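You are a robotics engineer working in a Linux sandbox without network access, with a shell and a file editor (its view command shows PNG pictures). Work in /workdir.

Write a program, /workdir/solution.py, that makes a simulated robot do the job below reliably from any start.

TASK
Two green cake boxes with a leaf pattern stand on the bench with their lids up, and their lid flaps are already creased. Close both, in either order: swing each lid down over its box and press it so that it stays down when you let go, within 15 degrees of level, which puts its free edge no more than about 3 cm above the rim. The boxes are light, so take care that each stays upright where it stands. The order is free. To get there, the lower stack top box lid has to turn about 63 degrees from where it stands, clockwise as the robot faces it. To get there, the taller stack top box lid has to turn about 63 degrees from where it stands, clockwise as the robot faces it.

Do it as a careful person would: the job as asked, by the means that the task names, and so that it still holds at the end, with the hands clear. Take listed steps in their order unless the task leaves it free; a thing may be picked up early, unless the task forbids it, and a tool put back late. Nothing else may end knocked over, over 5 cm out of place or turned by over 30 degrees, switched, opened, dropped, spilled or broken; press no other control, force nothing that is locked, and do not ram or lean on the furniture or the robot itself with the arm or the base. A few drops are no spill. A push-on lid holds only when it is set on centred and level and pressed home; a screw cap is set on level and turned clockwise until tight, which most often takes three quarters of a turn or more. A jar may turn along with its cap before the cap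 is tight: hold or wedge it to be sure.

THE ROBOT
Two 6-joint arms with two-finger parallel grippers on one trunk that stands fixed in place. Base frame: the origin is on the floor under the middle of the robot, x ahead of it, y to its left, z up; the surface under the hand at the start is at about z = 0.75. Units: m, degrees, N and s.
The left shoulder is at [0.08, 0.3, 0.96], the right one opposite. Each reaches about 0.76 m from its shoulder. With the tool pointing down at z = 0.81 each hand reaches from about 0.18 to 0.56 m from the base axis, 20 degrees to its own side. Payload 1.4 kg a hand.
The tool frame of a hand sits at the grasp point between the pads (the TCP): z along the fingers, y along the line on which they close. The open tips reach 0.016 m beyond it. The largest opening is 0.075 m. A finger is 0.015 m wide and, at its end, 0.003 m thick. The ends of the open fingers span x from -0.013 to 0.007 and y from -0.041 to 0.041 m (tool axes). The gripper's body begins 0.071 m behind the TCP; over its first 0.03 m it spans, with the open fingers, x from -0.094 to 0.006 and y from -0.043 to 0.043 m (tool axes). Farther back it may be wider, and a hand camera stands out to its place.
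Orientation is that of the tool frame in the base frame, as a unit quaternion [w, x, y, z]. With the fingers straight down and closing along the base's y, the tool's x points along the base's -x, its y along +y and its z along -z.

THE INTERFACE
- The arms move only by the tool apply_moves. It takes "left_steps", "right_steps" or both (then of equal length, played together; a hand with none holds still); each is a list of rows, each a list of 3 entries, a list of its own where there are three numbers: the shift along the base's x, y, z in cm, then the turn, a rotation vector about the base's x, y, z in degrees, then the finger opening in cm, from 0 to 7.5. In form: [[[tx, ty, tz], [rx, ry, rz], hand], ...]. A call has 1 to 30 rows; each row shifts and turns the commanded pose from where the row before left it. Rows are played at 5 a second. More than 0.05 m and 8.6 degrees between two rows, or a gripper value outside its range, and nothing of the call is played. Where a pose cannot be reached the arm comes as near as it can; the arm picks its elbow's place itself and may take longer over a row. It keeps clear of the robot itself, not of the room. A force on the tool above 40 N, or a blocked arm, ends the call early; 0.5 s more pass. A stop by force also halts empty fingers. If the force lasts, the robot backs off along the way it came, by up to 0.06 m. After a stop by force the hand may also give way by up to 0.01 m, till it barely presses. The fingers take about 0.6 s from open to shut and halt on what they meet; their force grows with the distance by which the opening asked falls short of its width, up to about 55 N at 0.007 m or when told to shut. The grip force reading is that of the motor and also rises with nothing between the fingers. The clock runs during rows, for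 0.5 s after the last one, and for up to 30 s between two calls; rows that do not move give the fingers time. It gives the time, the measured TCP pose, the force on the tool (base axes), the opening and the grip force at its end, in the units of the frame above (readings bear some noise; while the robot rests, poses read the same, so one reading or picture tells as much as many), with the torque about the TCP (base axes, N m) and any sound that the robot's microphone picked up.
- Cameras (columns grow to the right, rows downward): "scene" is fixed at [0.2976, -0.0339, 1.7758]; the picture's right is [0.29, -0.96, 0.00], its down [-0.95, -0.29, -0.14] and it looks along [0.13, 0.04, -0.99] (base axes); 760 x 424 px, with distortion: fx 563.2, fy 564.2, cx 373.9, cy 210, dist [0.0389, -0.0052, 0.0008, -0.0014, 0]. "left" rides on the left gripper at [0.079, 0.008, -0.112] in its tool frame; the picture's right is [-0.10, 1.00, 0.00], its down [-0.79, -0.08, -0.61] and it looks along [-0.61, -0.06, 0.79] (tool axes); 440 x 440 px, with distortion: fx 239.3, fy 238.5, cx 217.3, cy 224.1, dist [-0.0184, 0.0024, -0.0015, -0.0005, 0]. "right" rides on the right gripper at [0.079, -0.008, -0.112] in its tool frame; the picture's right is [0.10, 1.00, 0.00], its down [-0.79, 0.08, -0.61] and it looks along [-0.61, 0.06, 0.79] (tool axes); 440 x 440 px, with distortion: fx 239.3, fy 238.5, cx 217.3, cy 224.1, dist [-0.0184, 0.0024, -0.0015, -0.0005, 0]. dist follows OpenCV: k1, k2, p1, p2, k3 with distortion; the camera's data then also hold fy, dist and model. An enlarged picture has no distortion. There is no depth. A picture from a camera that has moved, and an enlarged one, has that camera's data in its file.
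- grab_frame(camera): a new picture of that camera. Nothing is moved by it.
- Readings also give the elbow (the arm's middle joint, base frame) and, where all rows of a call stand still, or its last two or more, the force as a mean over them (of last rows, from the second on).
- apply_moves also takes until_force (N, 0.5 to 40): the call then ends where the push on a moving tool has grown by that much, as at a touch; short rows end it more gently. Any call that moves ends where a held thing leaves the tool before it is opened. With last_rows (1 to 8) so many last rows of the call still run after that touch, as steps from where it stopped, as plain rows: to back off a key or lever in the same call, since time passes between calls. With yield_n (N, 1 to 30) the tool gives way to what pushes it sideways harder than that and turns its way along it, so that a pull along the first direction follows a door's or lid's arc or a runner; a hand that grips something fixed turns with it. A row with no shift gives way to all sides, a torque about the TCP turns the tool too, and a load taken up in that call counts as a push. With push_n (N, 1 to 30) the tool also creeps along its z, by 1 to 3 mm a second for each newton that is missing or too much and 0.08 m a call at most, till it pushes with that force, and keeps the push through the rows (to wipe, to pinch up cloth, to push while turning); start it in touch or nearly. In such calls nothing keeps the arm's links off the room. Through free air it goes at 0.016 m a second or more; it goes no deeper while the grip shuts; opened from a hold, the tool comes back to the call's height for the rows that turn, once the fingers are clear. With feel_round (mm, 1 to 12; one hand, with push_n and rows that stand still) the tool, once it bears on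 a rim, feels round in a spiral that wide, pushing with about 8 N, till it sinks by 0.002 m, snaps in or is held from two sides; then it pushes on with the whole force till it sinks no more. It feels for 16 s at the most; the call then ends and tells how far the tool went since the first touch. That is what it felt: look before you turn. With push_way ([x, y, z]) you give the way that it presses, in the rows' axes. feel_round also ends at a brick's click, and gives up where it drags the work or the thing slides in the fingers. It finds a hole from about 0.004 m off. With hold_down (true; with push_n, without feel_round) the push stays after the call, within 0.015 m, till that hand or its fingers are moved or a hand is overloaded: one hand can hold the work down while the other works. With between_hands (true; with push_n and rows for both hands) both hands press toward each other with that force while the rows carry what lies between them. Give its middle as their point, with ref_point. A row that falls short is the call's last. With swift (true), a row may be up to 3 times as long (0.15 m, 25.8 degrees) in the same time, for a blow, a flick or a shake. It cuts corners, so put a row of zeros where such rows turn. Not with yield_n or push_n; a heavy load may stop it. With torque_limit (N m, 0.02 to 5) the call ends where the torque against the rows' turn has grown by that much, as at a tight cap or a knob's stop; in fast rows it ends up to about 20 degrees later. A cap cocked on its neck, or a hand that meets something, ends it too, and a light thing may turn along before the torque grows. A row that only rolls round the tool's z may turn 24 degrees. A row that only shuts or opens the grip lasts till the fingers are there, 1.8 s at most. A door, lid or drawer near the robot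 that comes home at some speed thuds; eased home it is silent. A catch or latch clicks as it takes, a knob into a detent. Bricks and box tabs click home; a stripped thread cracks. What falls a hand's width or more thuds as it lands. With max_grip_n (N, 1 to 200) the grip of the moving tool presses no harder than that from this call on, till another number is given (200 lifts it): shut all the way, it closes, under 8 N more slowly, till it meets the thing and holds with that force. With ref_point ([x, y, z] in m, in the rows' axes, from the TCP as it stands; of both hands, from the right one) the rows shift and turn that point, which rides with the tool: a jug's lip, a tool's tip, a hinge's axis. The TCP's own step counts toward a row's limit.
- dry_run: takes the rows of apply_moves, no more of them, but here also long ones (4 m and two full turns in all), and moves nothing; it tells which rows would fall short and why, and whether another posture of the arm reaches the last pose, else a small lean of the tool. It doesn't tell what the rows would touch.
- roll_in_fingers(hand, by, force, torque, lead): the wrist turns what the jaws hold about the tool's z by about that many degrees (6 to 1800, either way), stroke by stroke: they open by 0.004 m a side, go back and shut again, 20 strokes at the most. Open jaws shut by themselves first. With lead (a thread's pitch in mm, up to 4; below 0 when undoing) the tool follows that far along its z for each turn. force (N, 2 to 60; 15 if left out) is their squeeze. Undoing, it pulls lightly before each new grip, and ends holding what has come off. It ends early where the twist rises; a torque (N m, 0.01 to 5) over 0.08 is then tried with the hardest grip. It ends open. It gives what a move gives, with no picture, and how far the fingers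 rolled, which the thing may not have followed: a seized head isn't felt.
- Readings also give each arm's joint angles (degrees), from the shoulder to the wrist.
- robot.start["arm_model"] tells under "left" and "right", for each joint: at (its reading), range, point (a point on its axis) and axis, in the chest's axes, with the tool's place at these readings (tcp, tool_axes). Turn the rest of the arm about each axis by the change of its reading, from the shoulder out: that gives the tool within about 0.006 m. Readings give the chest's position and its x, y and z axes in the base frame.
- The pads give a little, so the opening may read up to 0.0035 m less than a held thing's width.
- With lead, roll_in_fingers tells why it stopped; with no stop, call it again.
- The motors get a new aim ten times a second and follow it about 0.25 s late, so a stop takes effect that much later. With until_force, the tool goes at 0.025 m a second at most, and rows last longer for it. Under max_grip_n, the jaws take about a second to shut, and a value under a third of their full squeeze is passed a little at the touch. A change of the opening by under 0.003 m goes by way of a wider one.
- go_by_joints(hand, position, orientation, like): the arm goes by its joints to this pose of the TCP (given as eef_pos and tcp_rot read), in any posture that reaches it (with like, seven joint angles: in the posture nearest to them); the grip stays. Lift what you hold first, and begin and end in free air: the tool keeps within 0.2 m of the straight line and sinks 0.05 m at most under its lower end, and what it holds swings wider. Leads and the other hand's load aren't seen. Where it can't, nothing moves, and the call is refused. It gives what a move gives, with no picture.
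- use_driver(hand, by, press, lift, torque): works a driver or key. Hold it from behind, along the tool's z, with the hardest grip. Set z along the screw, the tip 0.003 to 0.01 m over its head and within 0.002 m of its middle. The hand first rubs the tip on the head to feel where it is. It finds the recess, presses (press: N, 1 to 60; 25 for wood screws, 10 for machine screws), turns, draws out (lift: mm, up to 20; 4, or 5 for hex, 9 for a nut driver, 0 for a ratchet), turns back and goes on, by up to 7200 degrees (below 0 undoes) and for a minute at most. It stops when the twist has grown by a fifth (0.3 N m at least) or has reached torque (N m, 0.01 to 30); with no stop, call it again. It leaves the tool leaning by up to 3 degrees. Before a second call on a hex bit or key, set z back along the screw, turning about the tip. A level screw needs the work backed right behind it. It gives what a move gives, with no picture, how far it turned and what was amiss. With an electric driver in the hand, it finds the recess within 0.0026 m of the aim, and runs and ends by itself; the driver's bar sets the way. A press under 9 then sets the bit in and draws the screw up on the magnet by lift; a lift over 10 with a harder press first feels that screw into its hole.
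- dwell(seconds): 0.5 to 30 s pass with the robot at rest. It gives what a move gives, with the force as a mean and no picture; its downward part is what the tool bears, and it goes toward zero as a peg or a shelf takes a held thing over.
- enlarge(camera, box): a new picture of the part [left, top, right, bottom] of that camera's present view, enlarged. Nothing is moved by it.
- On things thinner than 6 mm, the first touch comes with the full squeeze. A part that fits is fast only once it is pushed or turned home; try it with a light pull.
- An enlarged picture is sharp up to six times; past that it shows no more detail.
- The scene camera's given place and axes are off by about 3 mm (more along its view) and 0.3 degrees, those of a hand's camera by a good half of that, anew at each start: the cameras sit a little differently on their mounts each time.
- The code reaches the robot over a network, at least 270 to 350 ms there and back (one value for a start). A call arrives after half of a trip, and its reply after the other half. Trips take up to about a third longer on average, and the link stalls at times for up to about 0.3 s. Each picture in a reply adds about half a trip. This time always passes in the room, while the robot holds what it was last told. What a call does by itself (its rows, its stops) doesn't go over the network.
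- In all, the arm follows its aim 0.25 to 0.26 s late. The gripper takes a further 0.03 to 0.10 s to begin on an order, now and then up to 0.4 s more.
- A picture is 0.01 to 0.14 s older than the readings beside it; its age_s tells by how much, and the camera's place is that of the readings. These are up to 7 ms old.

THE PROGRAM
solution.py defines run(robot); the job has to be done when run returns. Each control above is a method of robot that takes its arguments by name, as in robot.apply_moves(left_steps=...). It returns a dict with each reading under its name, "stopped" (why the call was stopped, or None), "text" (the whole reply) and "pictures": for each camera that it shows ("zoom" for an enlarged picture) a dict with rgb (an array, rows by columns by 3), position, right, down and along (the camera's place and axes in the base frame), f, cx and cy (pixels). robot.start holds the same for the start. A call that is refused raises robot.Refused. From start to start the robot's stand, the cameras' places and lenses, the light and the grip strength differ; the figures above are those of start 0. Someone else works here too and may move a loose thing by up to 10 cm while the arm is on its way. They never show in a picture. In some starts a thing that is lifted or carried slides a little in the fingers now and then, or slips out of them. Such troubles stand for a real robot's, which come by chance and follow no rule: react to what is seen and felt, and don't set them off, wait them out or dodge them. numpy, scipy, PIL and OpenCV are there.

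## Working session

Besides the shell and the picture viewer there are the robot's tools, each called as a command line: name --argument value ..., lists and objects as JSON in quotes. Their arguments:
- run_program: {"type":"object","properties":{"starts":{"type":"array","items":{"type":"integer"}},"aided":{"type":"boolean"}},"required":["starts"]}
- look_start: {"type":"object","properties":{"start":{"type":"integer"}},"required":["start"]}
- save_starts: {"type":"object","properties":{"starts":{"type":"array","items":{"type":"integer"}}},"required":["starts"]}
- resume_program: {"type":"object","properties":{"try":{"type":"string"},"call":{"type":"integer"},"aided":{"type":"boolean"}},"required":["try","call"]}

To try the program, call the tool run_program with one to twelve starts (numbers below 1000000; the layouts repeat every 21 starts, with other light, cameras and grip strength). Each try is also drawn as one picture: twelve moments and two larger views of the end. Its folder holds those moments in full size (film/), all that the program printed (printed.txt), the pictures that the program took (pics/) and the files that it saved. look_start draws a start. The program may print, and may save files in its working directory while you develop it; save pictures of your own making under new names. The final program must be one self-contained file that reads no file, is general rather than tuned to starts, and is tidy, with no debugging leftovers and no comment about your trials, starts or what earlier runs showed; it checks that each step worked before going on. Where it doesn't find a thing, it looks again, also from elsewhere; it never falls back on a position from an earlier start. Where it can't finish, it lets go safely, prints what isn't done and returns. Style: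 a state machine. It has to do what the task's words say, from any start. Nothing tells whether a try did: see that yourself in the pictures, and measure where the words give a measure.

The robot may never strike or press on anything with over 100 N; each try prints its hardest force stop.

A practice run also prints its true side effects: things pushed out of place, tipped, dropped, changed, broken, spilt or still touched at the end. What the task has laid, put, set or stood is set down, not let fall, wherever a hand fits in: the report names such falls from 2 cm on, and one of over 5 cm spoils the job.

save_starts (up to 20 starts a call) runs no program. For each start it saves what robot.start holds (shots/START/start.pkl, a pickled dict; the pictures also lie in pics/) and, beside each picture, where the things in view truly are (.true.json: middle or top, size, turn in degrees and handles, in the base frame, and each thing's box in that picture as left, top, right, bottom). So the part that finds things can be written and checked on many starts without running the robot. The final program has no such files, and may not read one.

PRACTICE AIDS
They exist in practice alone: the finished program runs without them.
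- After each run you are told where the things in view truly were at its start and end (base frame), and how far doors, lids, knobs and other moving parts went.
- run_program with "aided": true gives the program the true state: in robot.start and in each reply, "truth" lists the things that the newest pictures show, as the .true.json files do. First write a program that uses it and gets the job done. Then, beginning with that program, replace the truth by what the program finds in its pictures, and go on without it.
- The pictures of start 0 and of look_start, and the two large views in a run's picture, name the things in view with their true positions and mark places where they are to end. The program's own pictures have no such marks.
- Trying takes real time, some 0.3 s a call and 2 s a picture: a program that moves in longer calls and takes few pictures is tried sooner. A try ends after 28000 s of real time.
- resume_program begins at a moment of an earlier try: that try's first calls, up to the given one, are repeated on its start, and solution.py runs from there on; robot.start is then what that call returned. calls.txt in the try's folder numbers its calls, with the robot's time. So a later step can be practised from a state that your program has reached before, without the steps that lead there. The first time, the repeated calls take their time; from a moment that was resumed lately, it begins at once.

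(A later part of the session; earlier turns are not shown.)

run_program --starts '[600108]'

```text
start 600108: the program ran to its end; ended at 81 s after 44 calls; force stops 0; side effects: none; picture: runs/016_start600108/film.png
truly, at the start (base frame, m): lower stack top box lid middle [0.5, 0.154, 0.871], turned to 27.4 degrees (shut 90.0, open -25.0); taller stack top box lid middle [0.5, -0.086, 0.871], turned to 27.4 degrees (shut 90.0, open -25.0); lower stack top box left dust flap middle [0.434, 0.134, 0.861], turned to 94.9 degrees (shut 89.0, open 0.0); taller stack top box left dust flap middle [0.434, -0.106, 0.861], turned to 94.9 degrees (shut 89.0, open 0.0); taller stack top box tuck flap middle [0.5, -0.123, 0.919], turned to 95.3 degrees (shut 82.0, open 0.0); lower stack top box tuck flap middle [0.5, 0.117, 0.919], turned to 95.3 degrees (shut 82.0, open 0.0); cake box middle [0.5, -0.121, 0.784], turned 0.0 degrees; cake box middle [0.5, 0.119, 0.784], turned 0.0 degrees; order card middle [0.6, -0.3, 0.75], turned -88.0 degrees; lower stack top box right dust flap middle [0.566, 0.134, 0.861], turned to 94.9 degrees (shut 89.0, open 0.0); taller stack top box right dust flap middle [0.566, -0.106, 0.861], turned to 94.9 degrees (shut 89.0, open 0.0); ink pad middle [0.599, -0.455, 0.757], turned -90.0 degrees; top green box blank tuck flap middle [0.648, 0.413, 0.758], turned to -0.1 degrees (shut 90.0, open 0.0); green box blank tuck flap middle [0.645, 0.42, 0.754], turned to 0.0 degrees (shut 90.0, open 0.0); ink pad lid middle [0.671, -0.455, 0.752], turned to 180.0 degrees (shut 0.0, open 180.0); top green box blank left dust flap middle [0.72, 0.325, 0.758], turned to 0.0 degrees (shut 90.0, open 0.0)
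truly, at the end (base frame, m): lower stack top box lid middle [0.499, 0.122, 0.825], turned to 83.3 degrees (shut 90.0, open -25.0); taller stack top box lid middle [0.5, -0.12, 0.825], turned to 83.2 degrees (shut 90.0, open -25.0); taller stack top box tuck flap middle [0.499, -0.18, 0.822], turned to 95.1 degrees (shut 82.0, open 0.0); taller stack top box left dust flap middle [0.434, -0.122, 0.803], turned to 95.1 degrees (shut 89.0, open 0.0); lower stack top box left dust flap middle [0.433, 0.12, 0.803], turned to 95.1 degrees (shut 89.0, open 0.0); ink pad middle [0.599, -0.455, 0.757], turned -90.0 degrees; order card middle [0.6, -0.3, 0.75], turned -88.0 degrees; cake box middle [0.5, -0.122, 0.784], turned 0.0 degrees; cake box middle [0.499, 0.12, 0.784], turned 0.0 degrees; taller stack top box right dust flap middle [0.566, -0.123, 0.803], turned to 95.1 degrees (shut 89.0, open 0.0); top green box blank tuck flap middle [0.648, 0.413, 0.758], turned to -0.1 degrees (shut 90.0, open 0.0); green box blank tuck flap middle [0.645, 0.42, 0.754], turned to 0.0 degrees (shut 90.0, open 0.0); lower stack top box tuck flap middle [0.499, 0.062, 0.822], turned to 95.1 degrees (shut 82.0, open 0.0); green box blank tuck flap middle [0.648, 0.413, 0.757], turned to -0.1 degrees (shut 90.0, open 0.0); green box blank tuck flap middle [0.646, 0.421, 0.753], turned to 0.0 degrees (shut 90.0, open 0.0); lower stack top box right dust flap middle [0.565, 0.119, 0.803], turned to 95.0 degrees (shut 89.0, open 0.0)
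truly, parts that move: lower stack top box lid turns from 90 (shut) to -25 (open) degrees: 27.4 at the start, 27.4 to 95.7 on the way, 83.3 at the end; taller stack top box lid turns from 90 (shut) to -25 (open) degrees: 27.4 at the start, 27.4 to 95.7 on the way, 83.2 at the end; lower stack top box left dust flap turns from 89 (shut) to 0 (open) degrees: 94.9 at the start, 94.9 to 95.1 on the way, 95.1 at the end; taller stack top box left dust flap turns from 89 (shut) to 0 (open) degrees: 94.9 at the start, 94.9 to 95.1 on the way, 95.1 at the end; taller stack top box tuck flap turns from 82 (shut) to 0 (open) degrees: 95.3 at the start, 95.1 to 95.3 on the way, 95.1 at the end; lower stack top box tuck flap turns from 82 (shut) to 0 (open) degrees: 95.3 at the start, 95.1 to 95.3 on the way, 95.1 at the end; lower stack top box right dust flap turns from 89 (shut) to 0 (open) degrees: 94.9 at the start, 94.9 to 95 on the way, 95 at the end; taller stack top box right dust flap turns from 89 (shut) to 0 (open) degrees: 94.9 at the start, 94.9 to 95.1 on the way, 95.1 at the end
Seen: box at (0.501, 0.116), turned 0 degrees, lid 62.8 degrees above level; box at (0.501, -0.122), turned 0 degrees, lid 62.9 degrees above level
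Seen: box at (0.500, 0.116), turned 0 degrees, lid 6.8 degrees above level; box at (0.501, -0.122), turned 0 degrees, lid 62.9 degrees above level
Seen: box at (0.500, 0.116), turned 0 degrees, lid 6.9 degrees above level; box at (0.501, -0.124), turned 0 degrees, lid 7.2 degrees above level
Shut: box at (0.500, 0.116), turned 0 degrees, lid 6.9 degrees above level
Shut: box at (0.501, -0.124), turned 0 degrees, lid 7.2 degrees above level
```

run_program --starts '[1053,2101,4202,40011,63004,126008,777009,504010,945014,315012,8415,252019]'

```text
start 1053: the program ran to its end; ended at 86 s after 44 calls; force stops 0; side effects: none; picture: runs/017_start1053/film.png
truly, at the start (base frame, m): lower stack top box lid middle [0.5, 0.154, 0.871], turned to 27.4 degrees (shut 90.0, open -25.0); taller stack top box lid middle [0.5, -0.086, 0.871], turned to 27.4 degrees (shut 90.0, open -25.0); lower stack top box left dust flap middle [0.434, 0.134, 0.861], turned to 94.9 degrees (shut 89.0, open 0.0); taller stack top box left dust flap middle [0.434, -0.106, 0.861], turned to 94.9 degrees (shut 89.0, open 0.0); taller stack top box tuck flap middle [0.5, -0.123, 0.919], turned to 95.3 degrees (shut 82.0, open 0.0); lower stack top box tuck flap middle [0.5, 0.117, 0.919], turned to 95.3 degrees (shut 82.0, open 0.0); cake box middle [0.5, 0.119, 0.784], turned 0.0 degrees; cake box middle [0.5, -0.121, 0.784], turned 0.0 degrees; lower stack top box right dust flap middle [0.566, 0.134, 0.861], turned to 94.9 degrees (shut 89.0, open 0.0); order card middle [0.6, -0.3, 0.75], turned -88.0 degrees; taller stack top box right dust flap middle [0.566, -0.106, 0.861], turned to 94.9 degrees (shut 89.0, open 0.0); ink pad middle [0.599, -0.455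, 0.757], turned -90.0 degrees; top green box blank tuck flap middle [0.648, 0.413, 0.758], turned to -0.1 degrees (shut 90.0, open 0.0); green box blank tuck flap middle [0.645, 0.42, 0.754], turned to 0.0 degrees (shut 90.0, open 0.0); green box blank tuck flap middle [0.651, 0.426, 0.756], turned to -0.0 degrees (shut 90.0, open 0.0); green box blank tuck flap middle [0.652, 0.446, 0.752], turned to 0.0 degrees (shut 90.0, open 0.0)
truly, at the end (base frame, m): lower stack top box lid middle [0.499, 0.122, 0.825], turned to 83.2 degrees (shut 90.0, open -25.0); taller stack top box lid middle [0.499, -0.119, 0.825], turned to 83.3 degrees (shut 90.0, open -25.0); taller stack top box tuck flap middle [0.499, -0.179, 0.822], turned to 95.1 degrees (shut 82.0, open 0.0); taller stack top box left dust flap middle [0.433, -0.121, 0.803], turned to 95.3 degrees (shut 89.0, open 0.0); lower stack top box left dust flap middle [0.433, 0.12, 0.803], turned to 95.1 degrees (shut 89.0, open 0.0); ink pad middle [0.599, -0.455, 0.757], turned -90.0 degrees; order card middle [0.6, -0.3, 0.75], turned -88.0 degrees; cake box middle [0.499, 0.12, 0.784], turned 0.0 degrees; cake box middle [0.499, -0.121, 0.784], turned 0.0 degrees; taller stack top box right dust flap middle [0.565, -0.122, 0.803], turned to 95.3 degrees (shut 89.0, open 0.0); lower stack top box tuck flap middle [0.499, 0.062, 0.822], turned to 95.1 degrees (shut 82.0, open 0.0); lower stack top box right dust flap middle [0.565, 0.12, 0.803], turned to 95.1 degrees (shut 89.0, open 0.0); top green box blank tuck flap middle [0.648, 0.413, 0.758], turned to -0.1 degrees (shut 90.0, open 0.0); green box blank tuck flap middle [0.645, 0.42, 0.754], turned to 0.0 degrees (shut 90.0, open 0.0); green box blank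 tuck flap middle [0.646, 0.421, 0.753], turned to 0.0 degrees (shut 90.0, open 0.0); green box blank tuck flap middle [0.651, 0.426, 0.756], turned to -0.0 degrees (shut 90.0, open 0.0)
truly, parts that move: lower stack top box lid turns from 90 (shut) to -25 (open) degrees: 27.4 at the start, 27.4 to 95.7 on the way, 83.2 at the end; taller stack top box lid turns from 90 (shut) to -25 (open) degrees: 27.4 at the start, 27.4 to 95.7 on the way, 83.3 at the end; lower stack top box left dust flap turns from 89 (shut) to 0 (open) degrees: 94.9 at the start, 94.9 to 95.1 on the way, 95.1 at the end; taller stack top box left dust flap turns from 89 (shut) to 0 (open) degrees: 94.9 at the start, 94.9 to 95.5 on the way, 95.3 at the end; taller stack top box tuck flap turns from 82 (shut) to 0 (open) degrees: 95.3 at the start, 95.1 to 95.3 on the way, 95.1 at the end; lower stack top box tuck flap turns from 82 (shut) to 0 (open) degrees: 95.3 at the start, 95.1 to 95.3 on the way, 95.1 at the end; lower stack top box right dust flap turns from 89 (shut) to 0 (open) degrees: 94.9 at the start, 94.9 to 95.1 on the way, 95.1 at the end; taller stack top box right dust flap turns from 89 (shut) to 0 (open) degrees: 94.9 at the start, 94.9 to 95.5 on the way, 95.3 at the end
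Seen: box at (0.498, 0.118), turned 0 degrees, lid 62.8 degrees above level; box at (0.498, -0.122), turned 0 degrees, lid 62.6 degrees above level
Seen: box at (0.498, 0.119), turned 0 degrees, lid 6.7 degrees above level; box at (0.498, -0.122), turned 0 degrees, lid 62.6 degrees above level
Seen: box at (0.498, 0.119), turned 0 degrees, lid 6.7 degrees above level; box at (0.497, -0.122), turned -1 degrees, lid 7.0 degrees above level
Shut: box at (0.498, 0.119), turned 0 degrees, lid 6.7 degrees above level
Shut: box at (0.497, -0.122), turned -1 degrees, lid 7.0 degrees above level

start 2101: the program ran to its end; ended at 84 s after 44 calls; force stops 0; side effects: none; picture: runs/017_start2101/film.png
truly, at the start (base frame, m): lower stack top box lid middle [0.5, 0.104, 0.871], turned to 27.4 degrees (shut 90.0, open -25.0); taller stack top box lid middle [0.5, -0.136, 0.871], turned to 27.4 degrees (shut 90.0, open -25.0); taller stack top box left dust flap middle [0.434, -0.156, 0.861], turned to 94.9 degrees (shut 89.0, open 0.0); taller stack top box tuck flap middle [0.5, -0.173, 0.919], turned to 95.3 degrees (shut 82.0, open 0.0); cake box middle [0.5, -0.171, 0.784], turned 0.0 degrees; lower stack top box left dust flap middle [0.434, 0.084, 0.861], turned to 94.9 degrees (shut 89.0, open 0.0); taller stack top box right dust flap middle [0.566, -0.156, 0.861], turned to 94.9 degrees (shut 89.0, open 0.0); order card middle [0.6, -0.35, 0.75], turned -88.0 degrees; lower stack top box tuck flap middle [0.5, 0.067, 0.919], turned to 95.3 degrees (shut 82.0, open 0.0); cake box middle [0.5, 0.069, 0.784], turned 0.0 degrees; lower stack top box right dust flap middle [0.566, 0.084, 0.861], turned to 94.9 degrees (shut 89.0, open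 0.0); top green box blank tuck flap middle [0.648, 0.363, 0.758], turned to -0.1 degrees (shut 90.0, open 0.0); green box blank tuck flap middle [0.645, 0.37, 0.754], turned to 0.0 degrees (shut 90.0, open 0.0); green box blank tuck flap middle [0.648, 0.363, 0.757], turned to -0.1 degrees (shut 90.0, open 0.0); green box blank tuck flap middle [0.646, 0.371, 0.753], turned to 0.0 degrees (shut 90.0, open 0.0); green box blank tuck flap middle [0.651, 0.376, 0.756], turned to -0.0 degrees (shut 90.0, open 0.0)
truly, at the end (base frame, m): lower stack top box lid middle [0.497, 0.074, 0.825], turned to 83.3 degrees (shut 90.0, open -25.0); taller stack top box lid middle [0.501, -0.168, 0.825], turned to 83.3 degrees (shut 90.0, open -25.0); taller stack top box tuck flap middle [0.501, -0.228, 0.822], turned to 95.1 degrees (shut 82.0, open 0.0); taller stack top box left dust flap middle [0.435, -0.17, 0.803], turned to 95.3 degrees (shut 89.0, open 0.0); cake box middle [0.501, -0.171, 0.784], turned 0.0 degrees; order card middle [0.6, -0.35, 0.75], turned -88.0 degrees; taller stack top box right dust flap middle [0.567, -0.171, 0.803], turned to 95.3 degrees (shut 89.0, open 0.0); lower stack top box left dust flap middle [0.431, 0.072, 0.803], turned to 95.2 degrees (shut 89.0, open 0.0); ink pad middle [0.599, -0.505, 0.757], turned -90.0 degrees; green box blank tuck flap middle [0.645, 0.37, 0.754], turned to 0.0 degrees (shut 90.0, open 0.0); top green box blank tuck flap middle [0.648, 0.363, 0.758], turned to -0.1 degrees (shut 90.0, open 0.0); green box blank tuck flap middle [0.646, 0.371, 0.753], turned to 0.0 degrees (shut 90.0, open 0.0); green box blank tuck flap middle [0.651, 0.376, 0.756], turned to -0.0 degrees (shut 90.0, open 0.0); green box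 blank tuck flap middle [0.652, 0.396, 0.752], turned to 0.0 degrees (shut 90.0, open 0.0); cake box middle [0.497, 0.072, 0.784], turned 0.0 degrees; lower stack top box right dust flap middle [0.563, 0.071, 0.803], turned to 95.2 degrees (shut 89.0, open 0.0)
truly, parts that move: lower stack top box lid turns from 90 (shut) to -25 (open) degrees: 27.4 at the start, 27.4 to 95.7 on the way, 83.3 at the end; taller stack top box lid turns from 90 (shut) to -25 (open) degrees: 27.4 at the start, 27.4 to 95.8 on the way, 83.3 at the end; taller stack top box left dust flap turns from 89 (shut) to 0 (open) degrees: 94.9 at the start, 94.9 to 96.2 on the way, 95.3 at the end; taller stack top box tuck flap turns from 82 (shut) to 0 (open) degrees: 95.3 at the start, 95.1 to 95.3 on the way, 95.1 at the end; lower stack top box left dust flap turns from 89 (shut) to 0 (open) degrees: 94.9 at the start, 94.9 to 95.2 on the way, 95.2 at the end; taller stack top box right dust flap turns from 89 (shut) to 0 (open) degrees: 94.9 at the start, 94.9 to 96.2 on the way, 95.3 at the end; lower stack top box tuck flap turns from 82 (shut) to 0 (open) degrees: 95.3 at the start, 95.1 to 95.3 on the way, 95.1 at the end; lower stack top box right dust flap turns from 89 (shut) to 0 (open) degrees: 94.9 at the start, 94.9 to 95.2 on the way, 95.2 at the end
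Seen: box at (0.493, 0.073), turned 0 degrees, lid 62.4 degrees above level; box at (0.494, -0.165), turned 0 degrees, lid 62.3 degrees above level
Seen: box at (0.491, 0.076), turned 0 degrees, lid 5.6 degrees above level; box at (0.494, -0.165), turned 0 degrees, lid 62.3 degrees above level
Seen: box at (0.491, 0.076), turned 0 degrees, lid 7.1 degrees above level; box at (0.495, -0.165), turned 0 degrees, lid 6.2 degrees above level
Shut: box at (0.491, 0.076), turned 0 degrees, lid 7.1 degrees above level
Shut: box at (0.495, -0.165), turned 0 degrees, lid 6.2 degrees above level

start 4202: the program ran to its end; ended at 87 s after 45 calls; force stops 0; side effects: none; picture: runs/017_start4202/film.png
truly, at the start (base frame, m): lower stack top box lid middle [0.55, 0.154, 0.871], turned to 27.4 degrees (shut 90.0, open -25.0); taller stack top box lid middle [0.55, -0.086, 0.871], turned to 27.4 degrees (shut 90.0, open -25.0); lower stack top box left dust flap middle [0.484, 0.134, 0.861], turned to 94.9 degrees (shut 89.0, open 0.0); taller stack top box left dust flap middle [0.484, -0.106, 0.861], turned to 94.9 degrees (shut 89.0, open 0.0); taller stack top box tuck flap middle [0.55, -0.123, 0.919], turned to 95.3 degrees (shut 82.0, open 0.0); lower stack top box tuck flap middle [0.55, 0.117, 0.919], turned to 95.3 degrees (shut 82.0, open 0.0); cake box middle [0.55, -0.121, 0.784], turned 0.0 degrees; cake box middle [0.55, 0.119, 0.784], turned 0.0 degrees; lower stack top box right dust flap middle [0.616, 0.134, 0.861], turned to 94.9 degrees (shut 89.0, open 0.0); order card middle [0.65, -0.3, 0.75], turned -88.0 degrees; taller stack top box right dust flap middle [0.616, -0.106, 0.861], turned to 94.9 degrees (shut 89.0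, open 0.0); ink pad middle [0.649, -0.455, 0.757], turned -90.0 degrees; top green box blank tuck flap middle [0.698, 0.413, 0.758], turned to -0.1 degrees (shut 90.0, open 0.0); green box blank tuck flap middle [0.695, 0.42, 0.754], turned to 0.0 degrees (shut 90.0, open 0.0); green box blank tuck flap middle [0.701, 0.426, 0.756], turned to -0.0 degrees (shut 90.0, open 0.0); green box blank tuck flap middle [0.702, 0.446, 0.752], turned to 0.0 degrees (shut 90.0, open 0.0)
truly, at the end (base frame, m): lower stack top box lid middle [0.55, 0.123, 0.825], turned to 83.4 degrees (shut 90.0, open -25.0); taller stack top box lid middle [0.551, -0.12, 0.825], turned to 83.2 degrees (shut 90.0, open -25.0); taller stack top box tuck flap middle [0.551, -0.18, 0.822], turned to 95.1 degrees (shut 82.0, open 0.0); taller stack top box left dust flap middle [0.485, -0.122, 0.803], turned to 95.0 degrees (shut 89.0, open 0.0); lower stack top box left dust flap middle [0.484, 0.121, 0.803], turned to 95.3 degrees (shut 89.0, open 0.0); cake box middle [0.551, -0.122, 0.784], turned 0.0 degrees; cake box middle [0.55, 0.12, 0.784], turned 0.0 degrees; ink pad middle [0.649, -0.455, 0.757], turned -90.0 degrees; order card middle [0.65, -0.3, 0.75], turned -88.0 degrees; lower stack top box tuck flap middle [0.549, 0.062, 0.822], turned to 95.1 degrees (shut 82.0, open 0.0); taller stack top box right dust flap middle [0.617, -0.122, 0.803], turned to 95.0 degrees (shut 89.0, open 0.0); lower stack top box right dust flap middle [0.616, 0.12, 0.803], turned to 95.3 degrees (shut 89.0, open 0.0); green box blank tuck flap middle [0.695, 0.42, 0.754], turned to 0.0 degrees (shut 90.0, open 0.0); top green box blank tuck flap middle [0.698, 0.413, 0.758], turned to -0.1 degrees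 (shut 90.0, open 0.0); green box blank tuck flap middle [0.701, 0.426, 0.756], turned to -0.0 degrees (shut 90.0, open 0.0)
truly, parts that move: lower stack top box lid turns from 90 (shut) to -25 (open) degrees: 27.4 at the start, 27.4 to 95.8 on the way, 83.4 at the end; taller stack top box lid turns from 90 (shut) to -25 (open) degrees: 27.4 at the start, 27.4 to 95.7 on the way, 83.2 at the end; lower stack top box left dust flap turns from 89 (shut) to 0 (open) degrees: 94.9 at the start, 94.9 to 95.9 on the way, 95.3 at the end; taller stack top box left dust flap turns from 89 (shut) to 0 (open) degrees: 94.9 at the start, 94.9 to 95 on the way, 95 at the end; taller stack top box tuck flap turns from 82 (shut) to 0 (open) degrees: 95.3 at the start, 95.1 to 95.3 on the way, 95.1 at the end; lower stack top box tuck flap turns from 82 (shut) to 0 (open) degrees: 95.3 at the start, 95.1 to 95.3 on the way, 95.1 at the end; lower stack top box right dust flap turns from 89 (shut) to 0 (open) degrees: 94.9 at the start, 94.9 to 95.9 on the way, 95.3 at the end; taller stack top box right dust flap turns from 89 (shut) to 0 (open) degrees: 94.9 at the start, 94.9 to 95 on the way, 95 at the end
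Seen: box at (0.556, 0.115), turned 0 degrees, lid 62.8 degrees above level; box at (0.556, -0.125), turned 0 degrees, lid 62.9 degrees above level
Seen: box at (0.556, 0.116), turned -1 degrees, lid 6.2 degrees above level; box at (0.556, -0.125), turned 0 degrees, lid 62.9 degrees above level
Seen: box at (0.556, 0.115), turned -1 degrees, lid 5.5 degrees above level; box at (0.557, -0.126), turned 0 degrees, lid 6.0 degrees above level
Shut: box at (0.556, 0.115), turned -1 degrees, lid 5.5 degrees above level
Shut: box at (0.557, -0.126), turned 0 degrees, lid 6.0 degrees above level

start 40011: the program ran to its end; ended at 86 s after 44 calls; force stops 0; side effects: none; picture: runs/017_start40011/film.png
truly, at the start (base frame, m): lower stack top box lid middle [0.5, 0.154, 0.871], turned to 27.4 degrees (shut 90.0, open -25.0); taller stack top box lid middle [0.5, -0.086, 0.871], turned to 27.4 degrees (shut 90.0, open -25.0); lower stack top box left dust flap middle [0.434, 0.134, 0.861], turned to 94.9 degrees (shut 89.0, open 0.0); taller stack top box left dust flap middle [0.434, -0.106, 0.861], turned to 94.9 degrees (shut 89.0, open 0.0); taller stack top box tuck flap middle [0.5, -0.123, 0.919], turned to 95.3 degrees (shut 82.0, open 0.0); lower stack top box tuck flap middle [0.5, 0.117, 0.919], turned to 95.3 degrees (shut 82.0, open 0.0); cake box middle [0.5, 0.119, 0.784], turned 0.0 degrees; cake box middle [0.5, -0.121, 0.784], turned 0.0 degrees; lower stack top box right dust flap middle [0.566, 0.134, 0.861], turned to 94.9 degrees (shut 89.0, open 0.0); order card middle [0.6, -0.3, 0.75], turned -88.0 degrees; taller stack top box right dust flap middle [0.566, -0.106, 0.861], turned to 94.9 degrees (shut 89.0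, open 0.0); ink pad middle [0.599, -0.455, 0.757], turned -90.0 degrees; top green box blank tuck flap middle [0.648, 0.413, 0.758], turned to -0.1 degrees (shut 90.0, open 0.0); green box blank tuck flap middle [0.645, 0.42, 0.754], turned to 0.0 degrees (shut 90.0, open 0.0); ink pad lid middle [0.671, -0.455, 0.752], turned to 180.0 degrees (shut 0.0, open 180.0); top green box blank left dust flap middle [0.72, 0.325, 0.758], turned to 0.0 degrees (shut 90.0, open 0.0)
truly, at the end (base frame, m): lower stack top box lid middle [0.5, 0.121, 0.825], turned to 83.3 degrees (shut 90.0, open -25.0); taller stack top box lid middle [0.502, -0.118, 0.825], turned to 83.3 degrees (shut 90.0, open -25.0); taller stack top box tuck flap middle [0.501, -0.178, 0.822], turned to 95.1 degrees (shut 82.0, open 0.0); lower stack top box left dust flap middle [0.434, 0.118, 0.803], turned to 95.1 degrees (shut 89.0, open 0.0); taller stack top box left dust flap middle [0.436, -0.12, 0.803], turned to 95.1 degrees (shut 89.0, open 0.0); ink pad middle [0.599, -0.455, 0.757], turned -90.0 degrees; cake box middle [0.5, 0.118, 0.784], turned 0.0 degrees; order card middle [0.6, -0.3, 0.75], turned -88.0 degrees; cake box middle [0.502, -0.121, 0.784], turned 0.0 degrees; top green box blank tuck flap middle [0.648, 0.413, 0.758], turned to -0.1 degrees (shut 90.0, open 0.0); green box blank tuck flap middle [0.645, 0.42, 0.754], turned to 0.0 degrees (shut 90.0, open 0.0); lower stack top box tuck flap middle [0.501, 0.06, 0.822], turned to 95.1 degrees (shut 82.0, open 0.0); lower stack top box right dust flap middle [0.566, 0.118, 0.803], turned to 95.1 degrees (shut 89.0, open 0.0); green box blank tuck flap middle [0.651, 0.426, 0.756], turned to -0.0 degrees (shut 90.0, open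 0.0); green box blank tuck flap middle [0.652, 0.446, 0.752], turned to 0.0 degrees (shut 90.0, open 0.0); taller stack top box right dust flap middle [0.567, -0.121, 0.803], turned to 95.1 degrees (shut 89.0, open 0.0)
truly, parts that move: lower stack top box lid turns from 90 (shut) to -25 (open) degrees: 27.4 at the start, 27.4 to 95.7 on the way, 83.3 at the end; taller stack top box lid turns from 90 (shut) to -25 (open) degrees: 27.4 at the start, 27.4 to 95.7 on the way, 83.3 at the end; lower stack top box left dust flap turns from 89 (shut) to 0 (open) degrees: 94.9 at the start, 94.9 to 95.1 on the way, 95.1 at the end; taller stack top box left dust flap turns from 89 (shut) to 0 (open) degrees: 94.9 at the start, 94.9 to 95.1 on the way, 95.1 at the end; taller stack top box tuck flap turns from 82 (shut) to 0 (open) degrees: 95.3 at the start, 95.1 to 95.3 on the way, 95.1 at the end; lower stack top box tuck flap turns from 82 (shut) to 0 (open) degrees: 95.3 at the start, 95.1 to 95.3 on the way, 95.1 at the end; lower stack top box right dust flap turns from 89 (shut) to 0 (open) degrees: 94.9 at the start, 94.9 to 95.1 on the way, 95.1 at the end; taller stack top box right dust flap turns from 89 (shut) to 0 (open) degrees: 94.9 at the start, 94.9 to 95.1 on the way, 95.1 at the end
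Seen: box at (0.499, 0.119), turned 0 degrees, lid 63.3 degrees above level; box at (0.500, -0.120), turned 1 degrees, lid 62.6 degrees above level
Seen: box at (0.500, 0.120), turned 1 degrees, lid 6.9 degrees above level; box at (0.501, -0.120), turned 0 degrees, lid 62.7 degrees above level
Seen: box at (0.500, 0.120), turned 1 degrees, lid 6.1 degrees above level; box at (0.503, -0.120), turned 0 degrees, lid 6.6 degrees above level
Shut: box at (0.500, 0.120), turned 1 degrees, lid 6.1 degrees above level
Shut: box at (0.503, -0.120), turned 0 degrees, lid 6.6 degrees above level

start 63004: the program ran to its end; ended at 85 s after 44 calls; force stops 0; side effects: none; picture: runs/017_start63004/film.png
truly, at the start (base frame, m): lower stack top box lid middle [0.5, 0.104, 0.871], turned to 27.4 degrees (shut 90.0, open -25.0); taller stack top box lid middle [0.5, -0.136, 0.871], turned to 27.4 degrees (shut 90.0, open -25.0); taller stack top box left dust flap middle [0.434, -0.156, 0.861], turned to 94.9 degrees (shut 89.0, open 0.0); taller stack top box tuck flap middle [0.5, -0.173, 0.919], turned to 95.3 degrees (shut 82.0, open 0.0); cake box middle [0.5, -0.171, 0.784], turned 0.0 degrees; taller stack top box right dust flap middle [0.566, -0.156, 0.861], turned to 94.9 degrees (shut 89.0, open 0.0); lower stack top box left dust flap middle [0.434, 0.084, 0.861], turned to 94.9 degrees (shut 89.0, open 0.0); order card middle [0.6, -0.35, 0.75], turned -88.0 degrees; lower stack top box tuck flap middle [0.5, 0.067, 0.919], turned to 95.3 degrees (shut 82.0, open 0.0); lower stack top box right dust flap middle [0.566, 0.084, 0.861], turned to 94.9 degrees (shut 89.0, open 0.0); cake box middle [0.5, 0.069, 0.784], turned 0.0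 degrees; top green box blank tuck flap middle [0.648, 0.363, 0.758], turned to -0.1 degrees (shut 90.0, open 0.0); green box blank tuck flap middle [0.645, 0.37, 0.754], turned to 0.0 degrees (shut 90.0, open 0.0); green box blank tuck flap middle [0.648, 0.363, 0.757], turned to -0.1 degrees (shut 90.0, open 0.0); green box blank tuck flap middle [0.646, 0.371, 0.753], turned to 0.0 degrees (shut 90.0, open 0.0); ink pad middle [0.599, -0.505, 0.757], turned -90.0 degrees
truly, at the end (base frame, m): lower stack top box lid middle [0.499, 0.072, 0.825], turned to 83.2 degrees (shut 90.0, open -25.0); taller stack top box lid middle [0.501, -0.168, 0.825], turned to 83.3 degrees (shut 90.0, open -25.0); taller stack top box tuck flap middle [0.501, -0.228, 0.822], turned to 95.1 degrees (shut 82.0, open 0.0); taller stack top box left dust flap middle [0.435, -0.17, 0.803], turned to 95.2 degrees (shut 89.0, open 0.0); cake box middle [0.501, -0.171, 0.784], turned 0.0 degrees; lower stack top box left dust flap middle [0.433, 0.069, 0.803], turned to 95.0 degrees (shut 89.0, open 0.0); order card middle [0.6, -0.35, 0.75], turned -88.0 degrees; taller stack top box right dust flap middle [0.567, -0.171, 0.803], turned to 95.3 degrees (shut 89.0, open 0.0); ink pad middle [0.599, -0.505, 0.757], turned -90.0 degrees; green box blank tuck flap middle [0.645, 0.37, 0.754], turned to 0.0 degrees (shut 90.0, open 0.0); top green box blank tuck flap middle [0.648, 0.363, 0.758], turned to -0.1 degrees (shut 90.0, open 0.0); green box blank tuck flap middle [0.651, 0.376, 0.756], turned to -0.0 degrees (shut 90.0, open 0.0); green box blank tuck flap middle [0.652, 0.396, 0.752], turned to 0.0 degrees (shut 90.0, open 0.0); cake box middle [0.499, 0.069, 0.784], turned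 0.0 degrees; lower stack top box right dust flap middle [0.565, 0.069, 0.803], turned to 95.0 degrees (shut 89.0, open 0.0); lower stack top box tuck flap middle [0.499, 0.012, 0.822], turned to 95.1 degrees (shut 82.0, open 0.0)
truly, parts that move: lower stack top box lid turns from 90 (shut) to -25 (open) degrees: 27.4 at the start, 27.4 to 95.7 on the way, 83.2 at the end; taller stack top box lid turns from 90 (shut) to -25 (open) degrees: 27.4 at the start, 27.4 to 95.7 on the way, 83.3 at the end; taller stack top box left dust flap turns from 89 (shut) to 0 (open) degrees: 94.9 at the start, 94.9 to 95.4 on the way, 95.2 at the end; taller stack top box tuck flap turns from 82 (shut) to 0 (open) degrees: 95.3 at the start, 95.1 to 95.3 on the way, 95.1 at the end; taller stack top box right dust flap turns from 89 (shut) to 0 (open) degrees: 94.9 at the start, 94.9 to 95.4 on the way, 95.3 at the end; lower stack top box left dust flap turns from 89 (shut) to 0 (open) degrees: 94.9 at the start, 94.9 to 95 on the way, 95 at the end; lower stack top box tuck flap turns from 82 (shut) to 0 (open) degrees: 95.3 at the start, 95.1 to 95.3 on the way, 95.1 at the end; lower stack top box right dust flap turns from 89 (shut) to 0 (open) degrees: 94.9 at the start, 94.9 to 95 on the way, 95 at the end
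Seen: box at (0.504, 0.062), turned 0 degrees, lid 62.9 degrees above level; box at (0.504, -0.178), turned 0 degrees, lid 62.6 degrees above level
Seen: box at (0.503, 0.063), turned 0 degrees, lid 7.3 degrees above level; box at (0.504, -0.178), turned 0 degrees, lid 62.6 degrees above level
Seen: box at (0.503, 0.063), turned 0 degrees, lid 6.9 degrees above level; box at (0.504, -0.178), turned 0 degrees, lid 5.8 degrees above level
Shut: box at (0.503, 0.063), turned 0 degrees, lid 6.9 degrees above level
Shut: box at (0.504, -0.178), turned 0 degrees, lid 5.8 degrees above level

start 126008: the program ran to its end; ended at 91 s after 45 calls; force stops 0; side effects: none; picture: runs/017_start126008/film.png
truly, at the start (base frame, m): lower stack top box lid middle [0.55, 0.154, 0.871], turned to 27.4 degrees (shut 90.0, open -25.0); taller stack top box lid middle [0.55, -0.086, 0.871], turned to 27.4 degrees (shut 90.0, open -25.0); lower stack top box left dust flap middle [0.484, 0.134, 0.861], turned to 94.9 degrees (shut 89.0, open 0.0); taller stack top box left dust flap middle [0.484, -0.106, 0.861], turned to 94.9 degrees (shut 89.0, open 0.0); taller stack top box tuck flap middle [0.55, -0.123, 0.919], turned to 95.3 degrees (shut 82.0, open 0.0); lower stack top box tuck flap middle [0.55, 0.117, 0.919], turned to 95.3 degrees (shut 82.0, open 0.0); cake box middle [0.55, -0.121, 0.784], turned 0.0 degrees; cake box middle [0.55, 0.119, 0.784], turned 0.0 degrees; lower stack top box right dust flap middle [0.616, 0.134, 0.861], turned to 94.9 degrees (shut 89.0, open 0.0); order card middle [0.65, -0.3, 0.75], turned -88.0 degrees; taller stack top box right dust flap middle [0.616, -0.106, 0.861], turned to 94.9 degrees (shut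 89.0, open 0.0); ink pad middle [0.649, -0.455, 0.757], turned -90.0 degrees; top green box blank tuck flap middle [0.698, 0.413, 0.758], turned to -0.1 degrees (shut 90.0, open 0.0); green box blank tuck flap middle [0.695, 0.42, 0.754], turned to 0.0 degrees (shut 90.0, open 0.0); green box blank tuck flap middle [0.701, 0.426, 0.756], turned to -0.0 degrees (shut 90.0, open 0.0); green box blank tuck flap middle [0.702, 0.446, 0.752], turned to 0.0 degrees (shut 90.0, open 0.0)
truly, at the end (base frame, m): lower stack top box lid middle [0.548, 0.123, 0.825], turned to 83.3 degrees (shut 90.0, open -25.0); taller stack top box lid middle [0.55, -0.119, 0.825], turned to 83.2 degrees (shut 90.0, open -25.0); taller stack top box tuck flap middle [0.55, -0.179, 0.822], turned to 95.1 degrees (shut 82.0, open 0.0); lower stack top box left dust flap middle [0.482, 0.122, 0.803], turned to 95.1 degrees (shut 89.0, open 0.0); taller stack top box left dust flap middle [0.485, -0.121, 0.803], turned to 95.1 degrees (shut 89.0, open 0.0); cake box middle [0.548, 0.121, 0.784], turned -1.0 degrees; ink pad middle [0.649, -0.455, 0.757], turned -90.0 degrees; cake box middle [0.55, -0.122, 0.784], turned 0.0 degrees; order card middle [0.65, -0.3, 0.75], turned -88.0 degrees; lower stack top box tuck flap middle [0.547, 0.063, 0.822], turned to 95.1 degrees (shut 82.0, open 0.0); lower stack top box right dust flap middle [0.614, 0.12, 0.803], turned to 95.1 degrees (shut 89.0, open 0.0); taller stack top box right dust flap middle [0.616, -0.122, 0.803], turned to 95.1 degrees (shut 89.0, open 0.0); green box blank tuck flap middle [0.695, 0.42, 0.754], turned to 0.0 degrees (shut 90.0, open 0.0); top green box blank tuck flap middle [0.698, 0.413, 0.758], turned to -0.1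 degrees (shut 90.0, open 0.0); green box blank tuck flap middle [0.696, 0.421, 0.753], turned to 0.0 degrees (shut 90.0, open 0.0); green box blank tuck flap middle [0.701, 0.426, 0.756], turned to -0.0 degrees (shut 90.0, open 0.0)
truly, parts that move: lower stack top box lid turns from 90 (shut) to -25 (open) degrees: 27.4 at the start, 27.4 to 95.7 on the way, 83.3 at the end; taller stack top box lid turns from 90 (shut) to -25 (open) degrees: 27.4 at the start, 27.4 to 95.7 on the way, 83.2 at the end; lower stack top box left dust flap turns from 89 (shut) to 0 (open) degrees: 94.9 at the start, 94.9 to 95.1 on the way, 95.1 at the end; taller stack top box left dust flap turns from 89 (shut) to 0 (open) degrees: 94.9 at the start, 94.9 to 95.1 on the way, 95.1 at the end; taller stack top box tuck flap turns from 82 (shut) to 0 (open) degrees: 95.3 at the start, 95.1 to 95.3 on the way, 95.1 at the end; lower stack top box tuck flap turns from 82 (shut) to 0 (open) degrees: 95.3 at the start, 95.1 to 95.3 on the way, 95.1 at the end; lower stack top box right dust flap turns from 89 (shut) to 0 (open) degrees: 94.9 at the start, 94.9 to 95.1 on the way, 95.1 at the end; taller stack top box right dust flap turns from 89 (shut) to 0 (open) degrees: 94.9 at the start, 94.9 to 95.1 on the way, 95.1 at the end
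Seen: box at (0.552, 0.117), turned 0 degrees, lid 62.8 degrees above level; box at (0.552, -0.123), turned 0 degrees, lid 62.7 degrees above level
Seen: box at (0.550, 0.118), turned -1 degrees, lid 6.2 degrees above level; box at (0.552, -0.123), turned 0 degrees, lid 62.7 degrees above level
Seen: box at (0.550, 0.118), turned -1 degrees, lid 4.8 degrees above level; box at (0.553, -0.124), turned 0 degrees, lid 6.1 degrees above level
Shut: box at (0.550, 0.118), turned -1 degrees, lid 4.8 degrees above level
Shut: box at (0.553, -0.124), turned 0 degrees, lid 6.1 degrees above level

start 777009: the program ran to its end; ended at 89 s after 44 calls; force stops 0; side effects: none; picture: runs/017_start777009/film.png
truly, at the start (base frame, m): lower stack top box lid middle [0.5, 0.154, 0.871], turned to 27.4 degrees (shut 90.0, open -25.0); taller stack top box lid middle [0.5, -0.086, 0.871], turned to 27.4 degrees (shut 90.0, open -25.0); lower stack top box left dust flap middle [0.434, 0.134, 0.861], turned to 94.9 degrees (shut 89.0, open 0.0); taller stack top box left dust flap middle [0.434, -0.106, 0.861], turned to 94.9 degrees (shut 89.0, open 0.0); taller stack top box tuck flap middle [0.5, -0.123, 0.919], turned to 95.3 degrees (shut 82.0, open 0.0); lower stack top box tuck flap middle [0.5, 0.117, 0.919], turned to 95.3 degrees (shut 82.0, open 0.0); cake box middle [0.5, -0.121, 0.784], turned 0.0 degrees; cake box middle [0.5, 0.119, 0.784], turned 0.0 degrees; lower stack top box right dust flap middle [0.566, 0.134, 0.861], turned to 94.9 degrees (shut 89.0, open 0.0); order card middle [0.6, -0.3, 0.75], turned -88.0 degrees; taller stack top box right dust flap middle [0.566, -0.106, 0.861], turned to 94.9 degrees (shut 89.0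, open 0.0); ink pad middle [0.599, -0.455, 0.757], turned -90.0 degrees; top green box blank tuck flap middle [0.648, 0.413, 0.758], turned to -0.1 degrees (shut 90.0, open 0.0); green box blank tuck flap middle [0.645, 0.42, 0.754], turned to 0.0 degrees (shut 90.0, open 0.0); green box blank tuck flap middle [0.651, 0.426, 0.756], turned to -0.0 degrees (shut 90.0, open 0.0); green box blank tuck flap middle [0.652, 0.446, 0.752], turned to 0.0 degrees (shut 90.0, open 0.0)
truly, at the end (base frame, m): lower stack top box lid middle [0.498, 0.123, 0.825], turned to 83.2 degrees (shut 90.0, open -25.0); taller stack top box lid middle [0.5, -0.119, 0.825], turned to 83.3 degrees (shut 90.0, open -25.0); taller stack top box tuck flap middle [0.5, -0.179, 0.822], turned to 95.1 degrees (shut 82.0, open 0.0); lower stack top box left dust flap middle [0.432, 0.121, 0.803], turned to 95.0 degrees (shut 89.0, open 0.0); taller stack top box left dust flap middle [0.434, -0.121, 0.803], turned to 95.1 degrees (shut 89.0, open 0.0); cake box middle [0.498, 0.12, 0.784], turned 0.0 degrees; ink pad middle [0.599, -0.455, 0.757], turned -90.0 degrees; order card middle [0.6, -0.3, 0.75], turned -88.0 degrees; cake box middle [0.5, -0.122, 0.784], turned 0.0 degrees; lower stack top box tuck flap middle [0.497, 0.062, 0.822], turned to 95.1 degrees (shut 82.0, open 0.0); lower stack top box right dust flap middle [0.564, 0.12, 0.803], turned to 95.0 degrees (shut 89.0, open 0.0); top green box blank tuck flap middle [0.648, 0.413, 0.758], turned to -0.1 degrees (shut 90.0, open 0.0); green box blank tuck flap middle [0.645, 0.42, 0.754], turned to 0.0 degrees (shut 90.0, open 0.0); green box blank tuck flap middle [0.648, 0.413, 0.757], turned to -0.1 degrees (shut 90.0,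 open 0.0); green box blank tuck flap middle [0.646, 0.421, 0.753], turned to 0.0 degrees (shut 90.0, open 0.0); green box blank tuck flap middle [0.651, 0.426, 0.756], turned to -0.0 degrees (shut 90.0, open 0.0)
truly, parts that move: lower stack top box lid turns from 90 (shut) to -25 (open) degrees: 27.4 at the start, 27.4 to 95.7 on the way, 83.2 at the end; taller stack top box lid turns from 90 (shut) to -25 (open) degrees: 27.4 at the start, 27.4 to 95.7 on the way, 83.3 at the end; lower stack top box left dust flap turns from 89 (shut) to 0 (open) degrees: 94.9 at the start, 94.9 to 95 on the way, 95 at the end; taller stack top box left dust flap turns from 89 (shut) to 0 (open) degrees: 94.9 at the start, 94.9 to 95.1 on the way, 95.1 at the end; taller stack top box tuck flap turns from 82 (shut) to 0 (open) degrees: 95.3 at the start, 95.1 to 95.3 on the way, 95.1 at the end; lower stack top box tuck flap turns from 82 (shut) to 0 (open) degrees: 95.3 at the start, 95.1 to 95.3 on the way, 95.1 at the end; lower stack top box right dust flap turns from 89 (shut) to 0 (open) degrees: 94.9 at the start, 94.9 to 95 on the way, 95 at the end; taller stack top box right dust flap turns from 89 (shut) to 0 (open) degrees: 94.9 at the start, 94.9 to 95.1 on the way, 95.1 at the end
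Seen: box at (0.501, 0.119), turned 0 degrees, lid 62.5 degrees above level; box at (0.503, -0.121), turned 0 degrees, lid 62.5 degrees above level
Seen: box at (0.499, 0.120), turned 0 degrees, lid 5.7 degrees above level; box at (0.503, -0.121), turned 0 degrees, lid 62.5 degrees above level
Seen: box at (0.499, 0.120), turned 0 degrees, lid 6.8 degrees above level; box at (0.503, -0.121), turned 0 degrees, lid 5.7 degrees above level
Shut: box at (0.499, 0.120), turned 0 degrees, lid 6.8 degrees above level
Shut: box at (0.503, -0.121), turned 0 degrees, lid 5.7 degrees above level

start 504010: the program ran to its end; ended at 89 s after 43 calls; force stops 0; side effects: none; picture: runs/017_start504010/film.png
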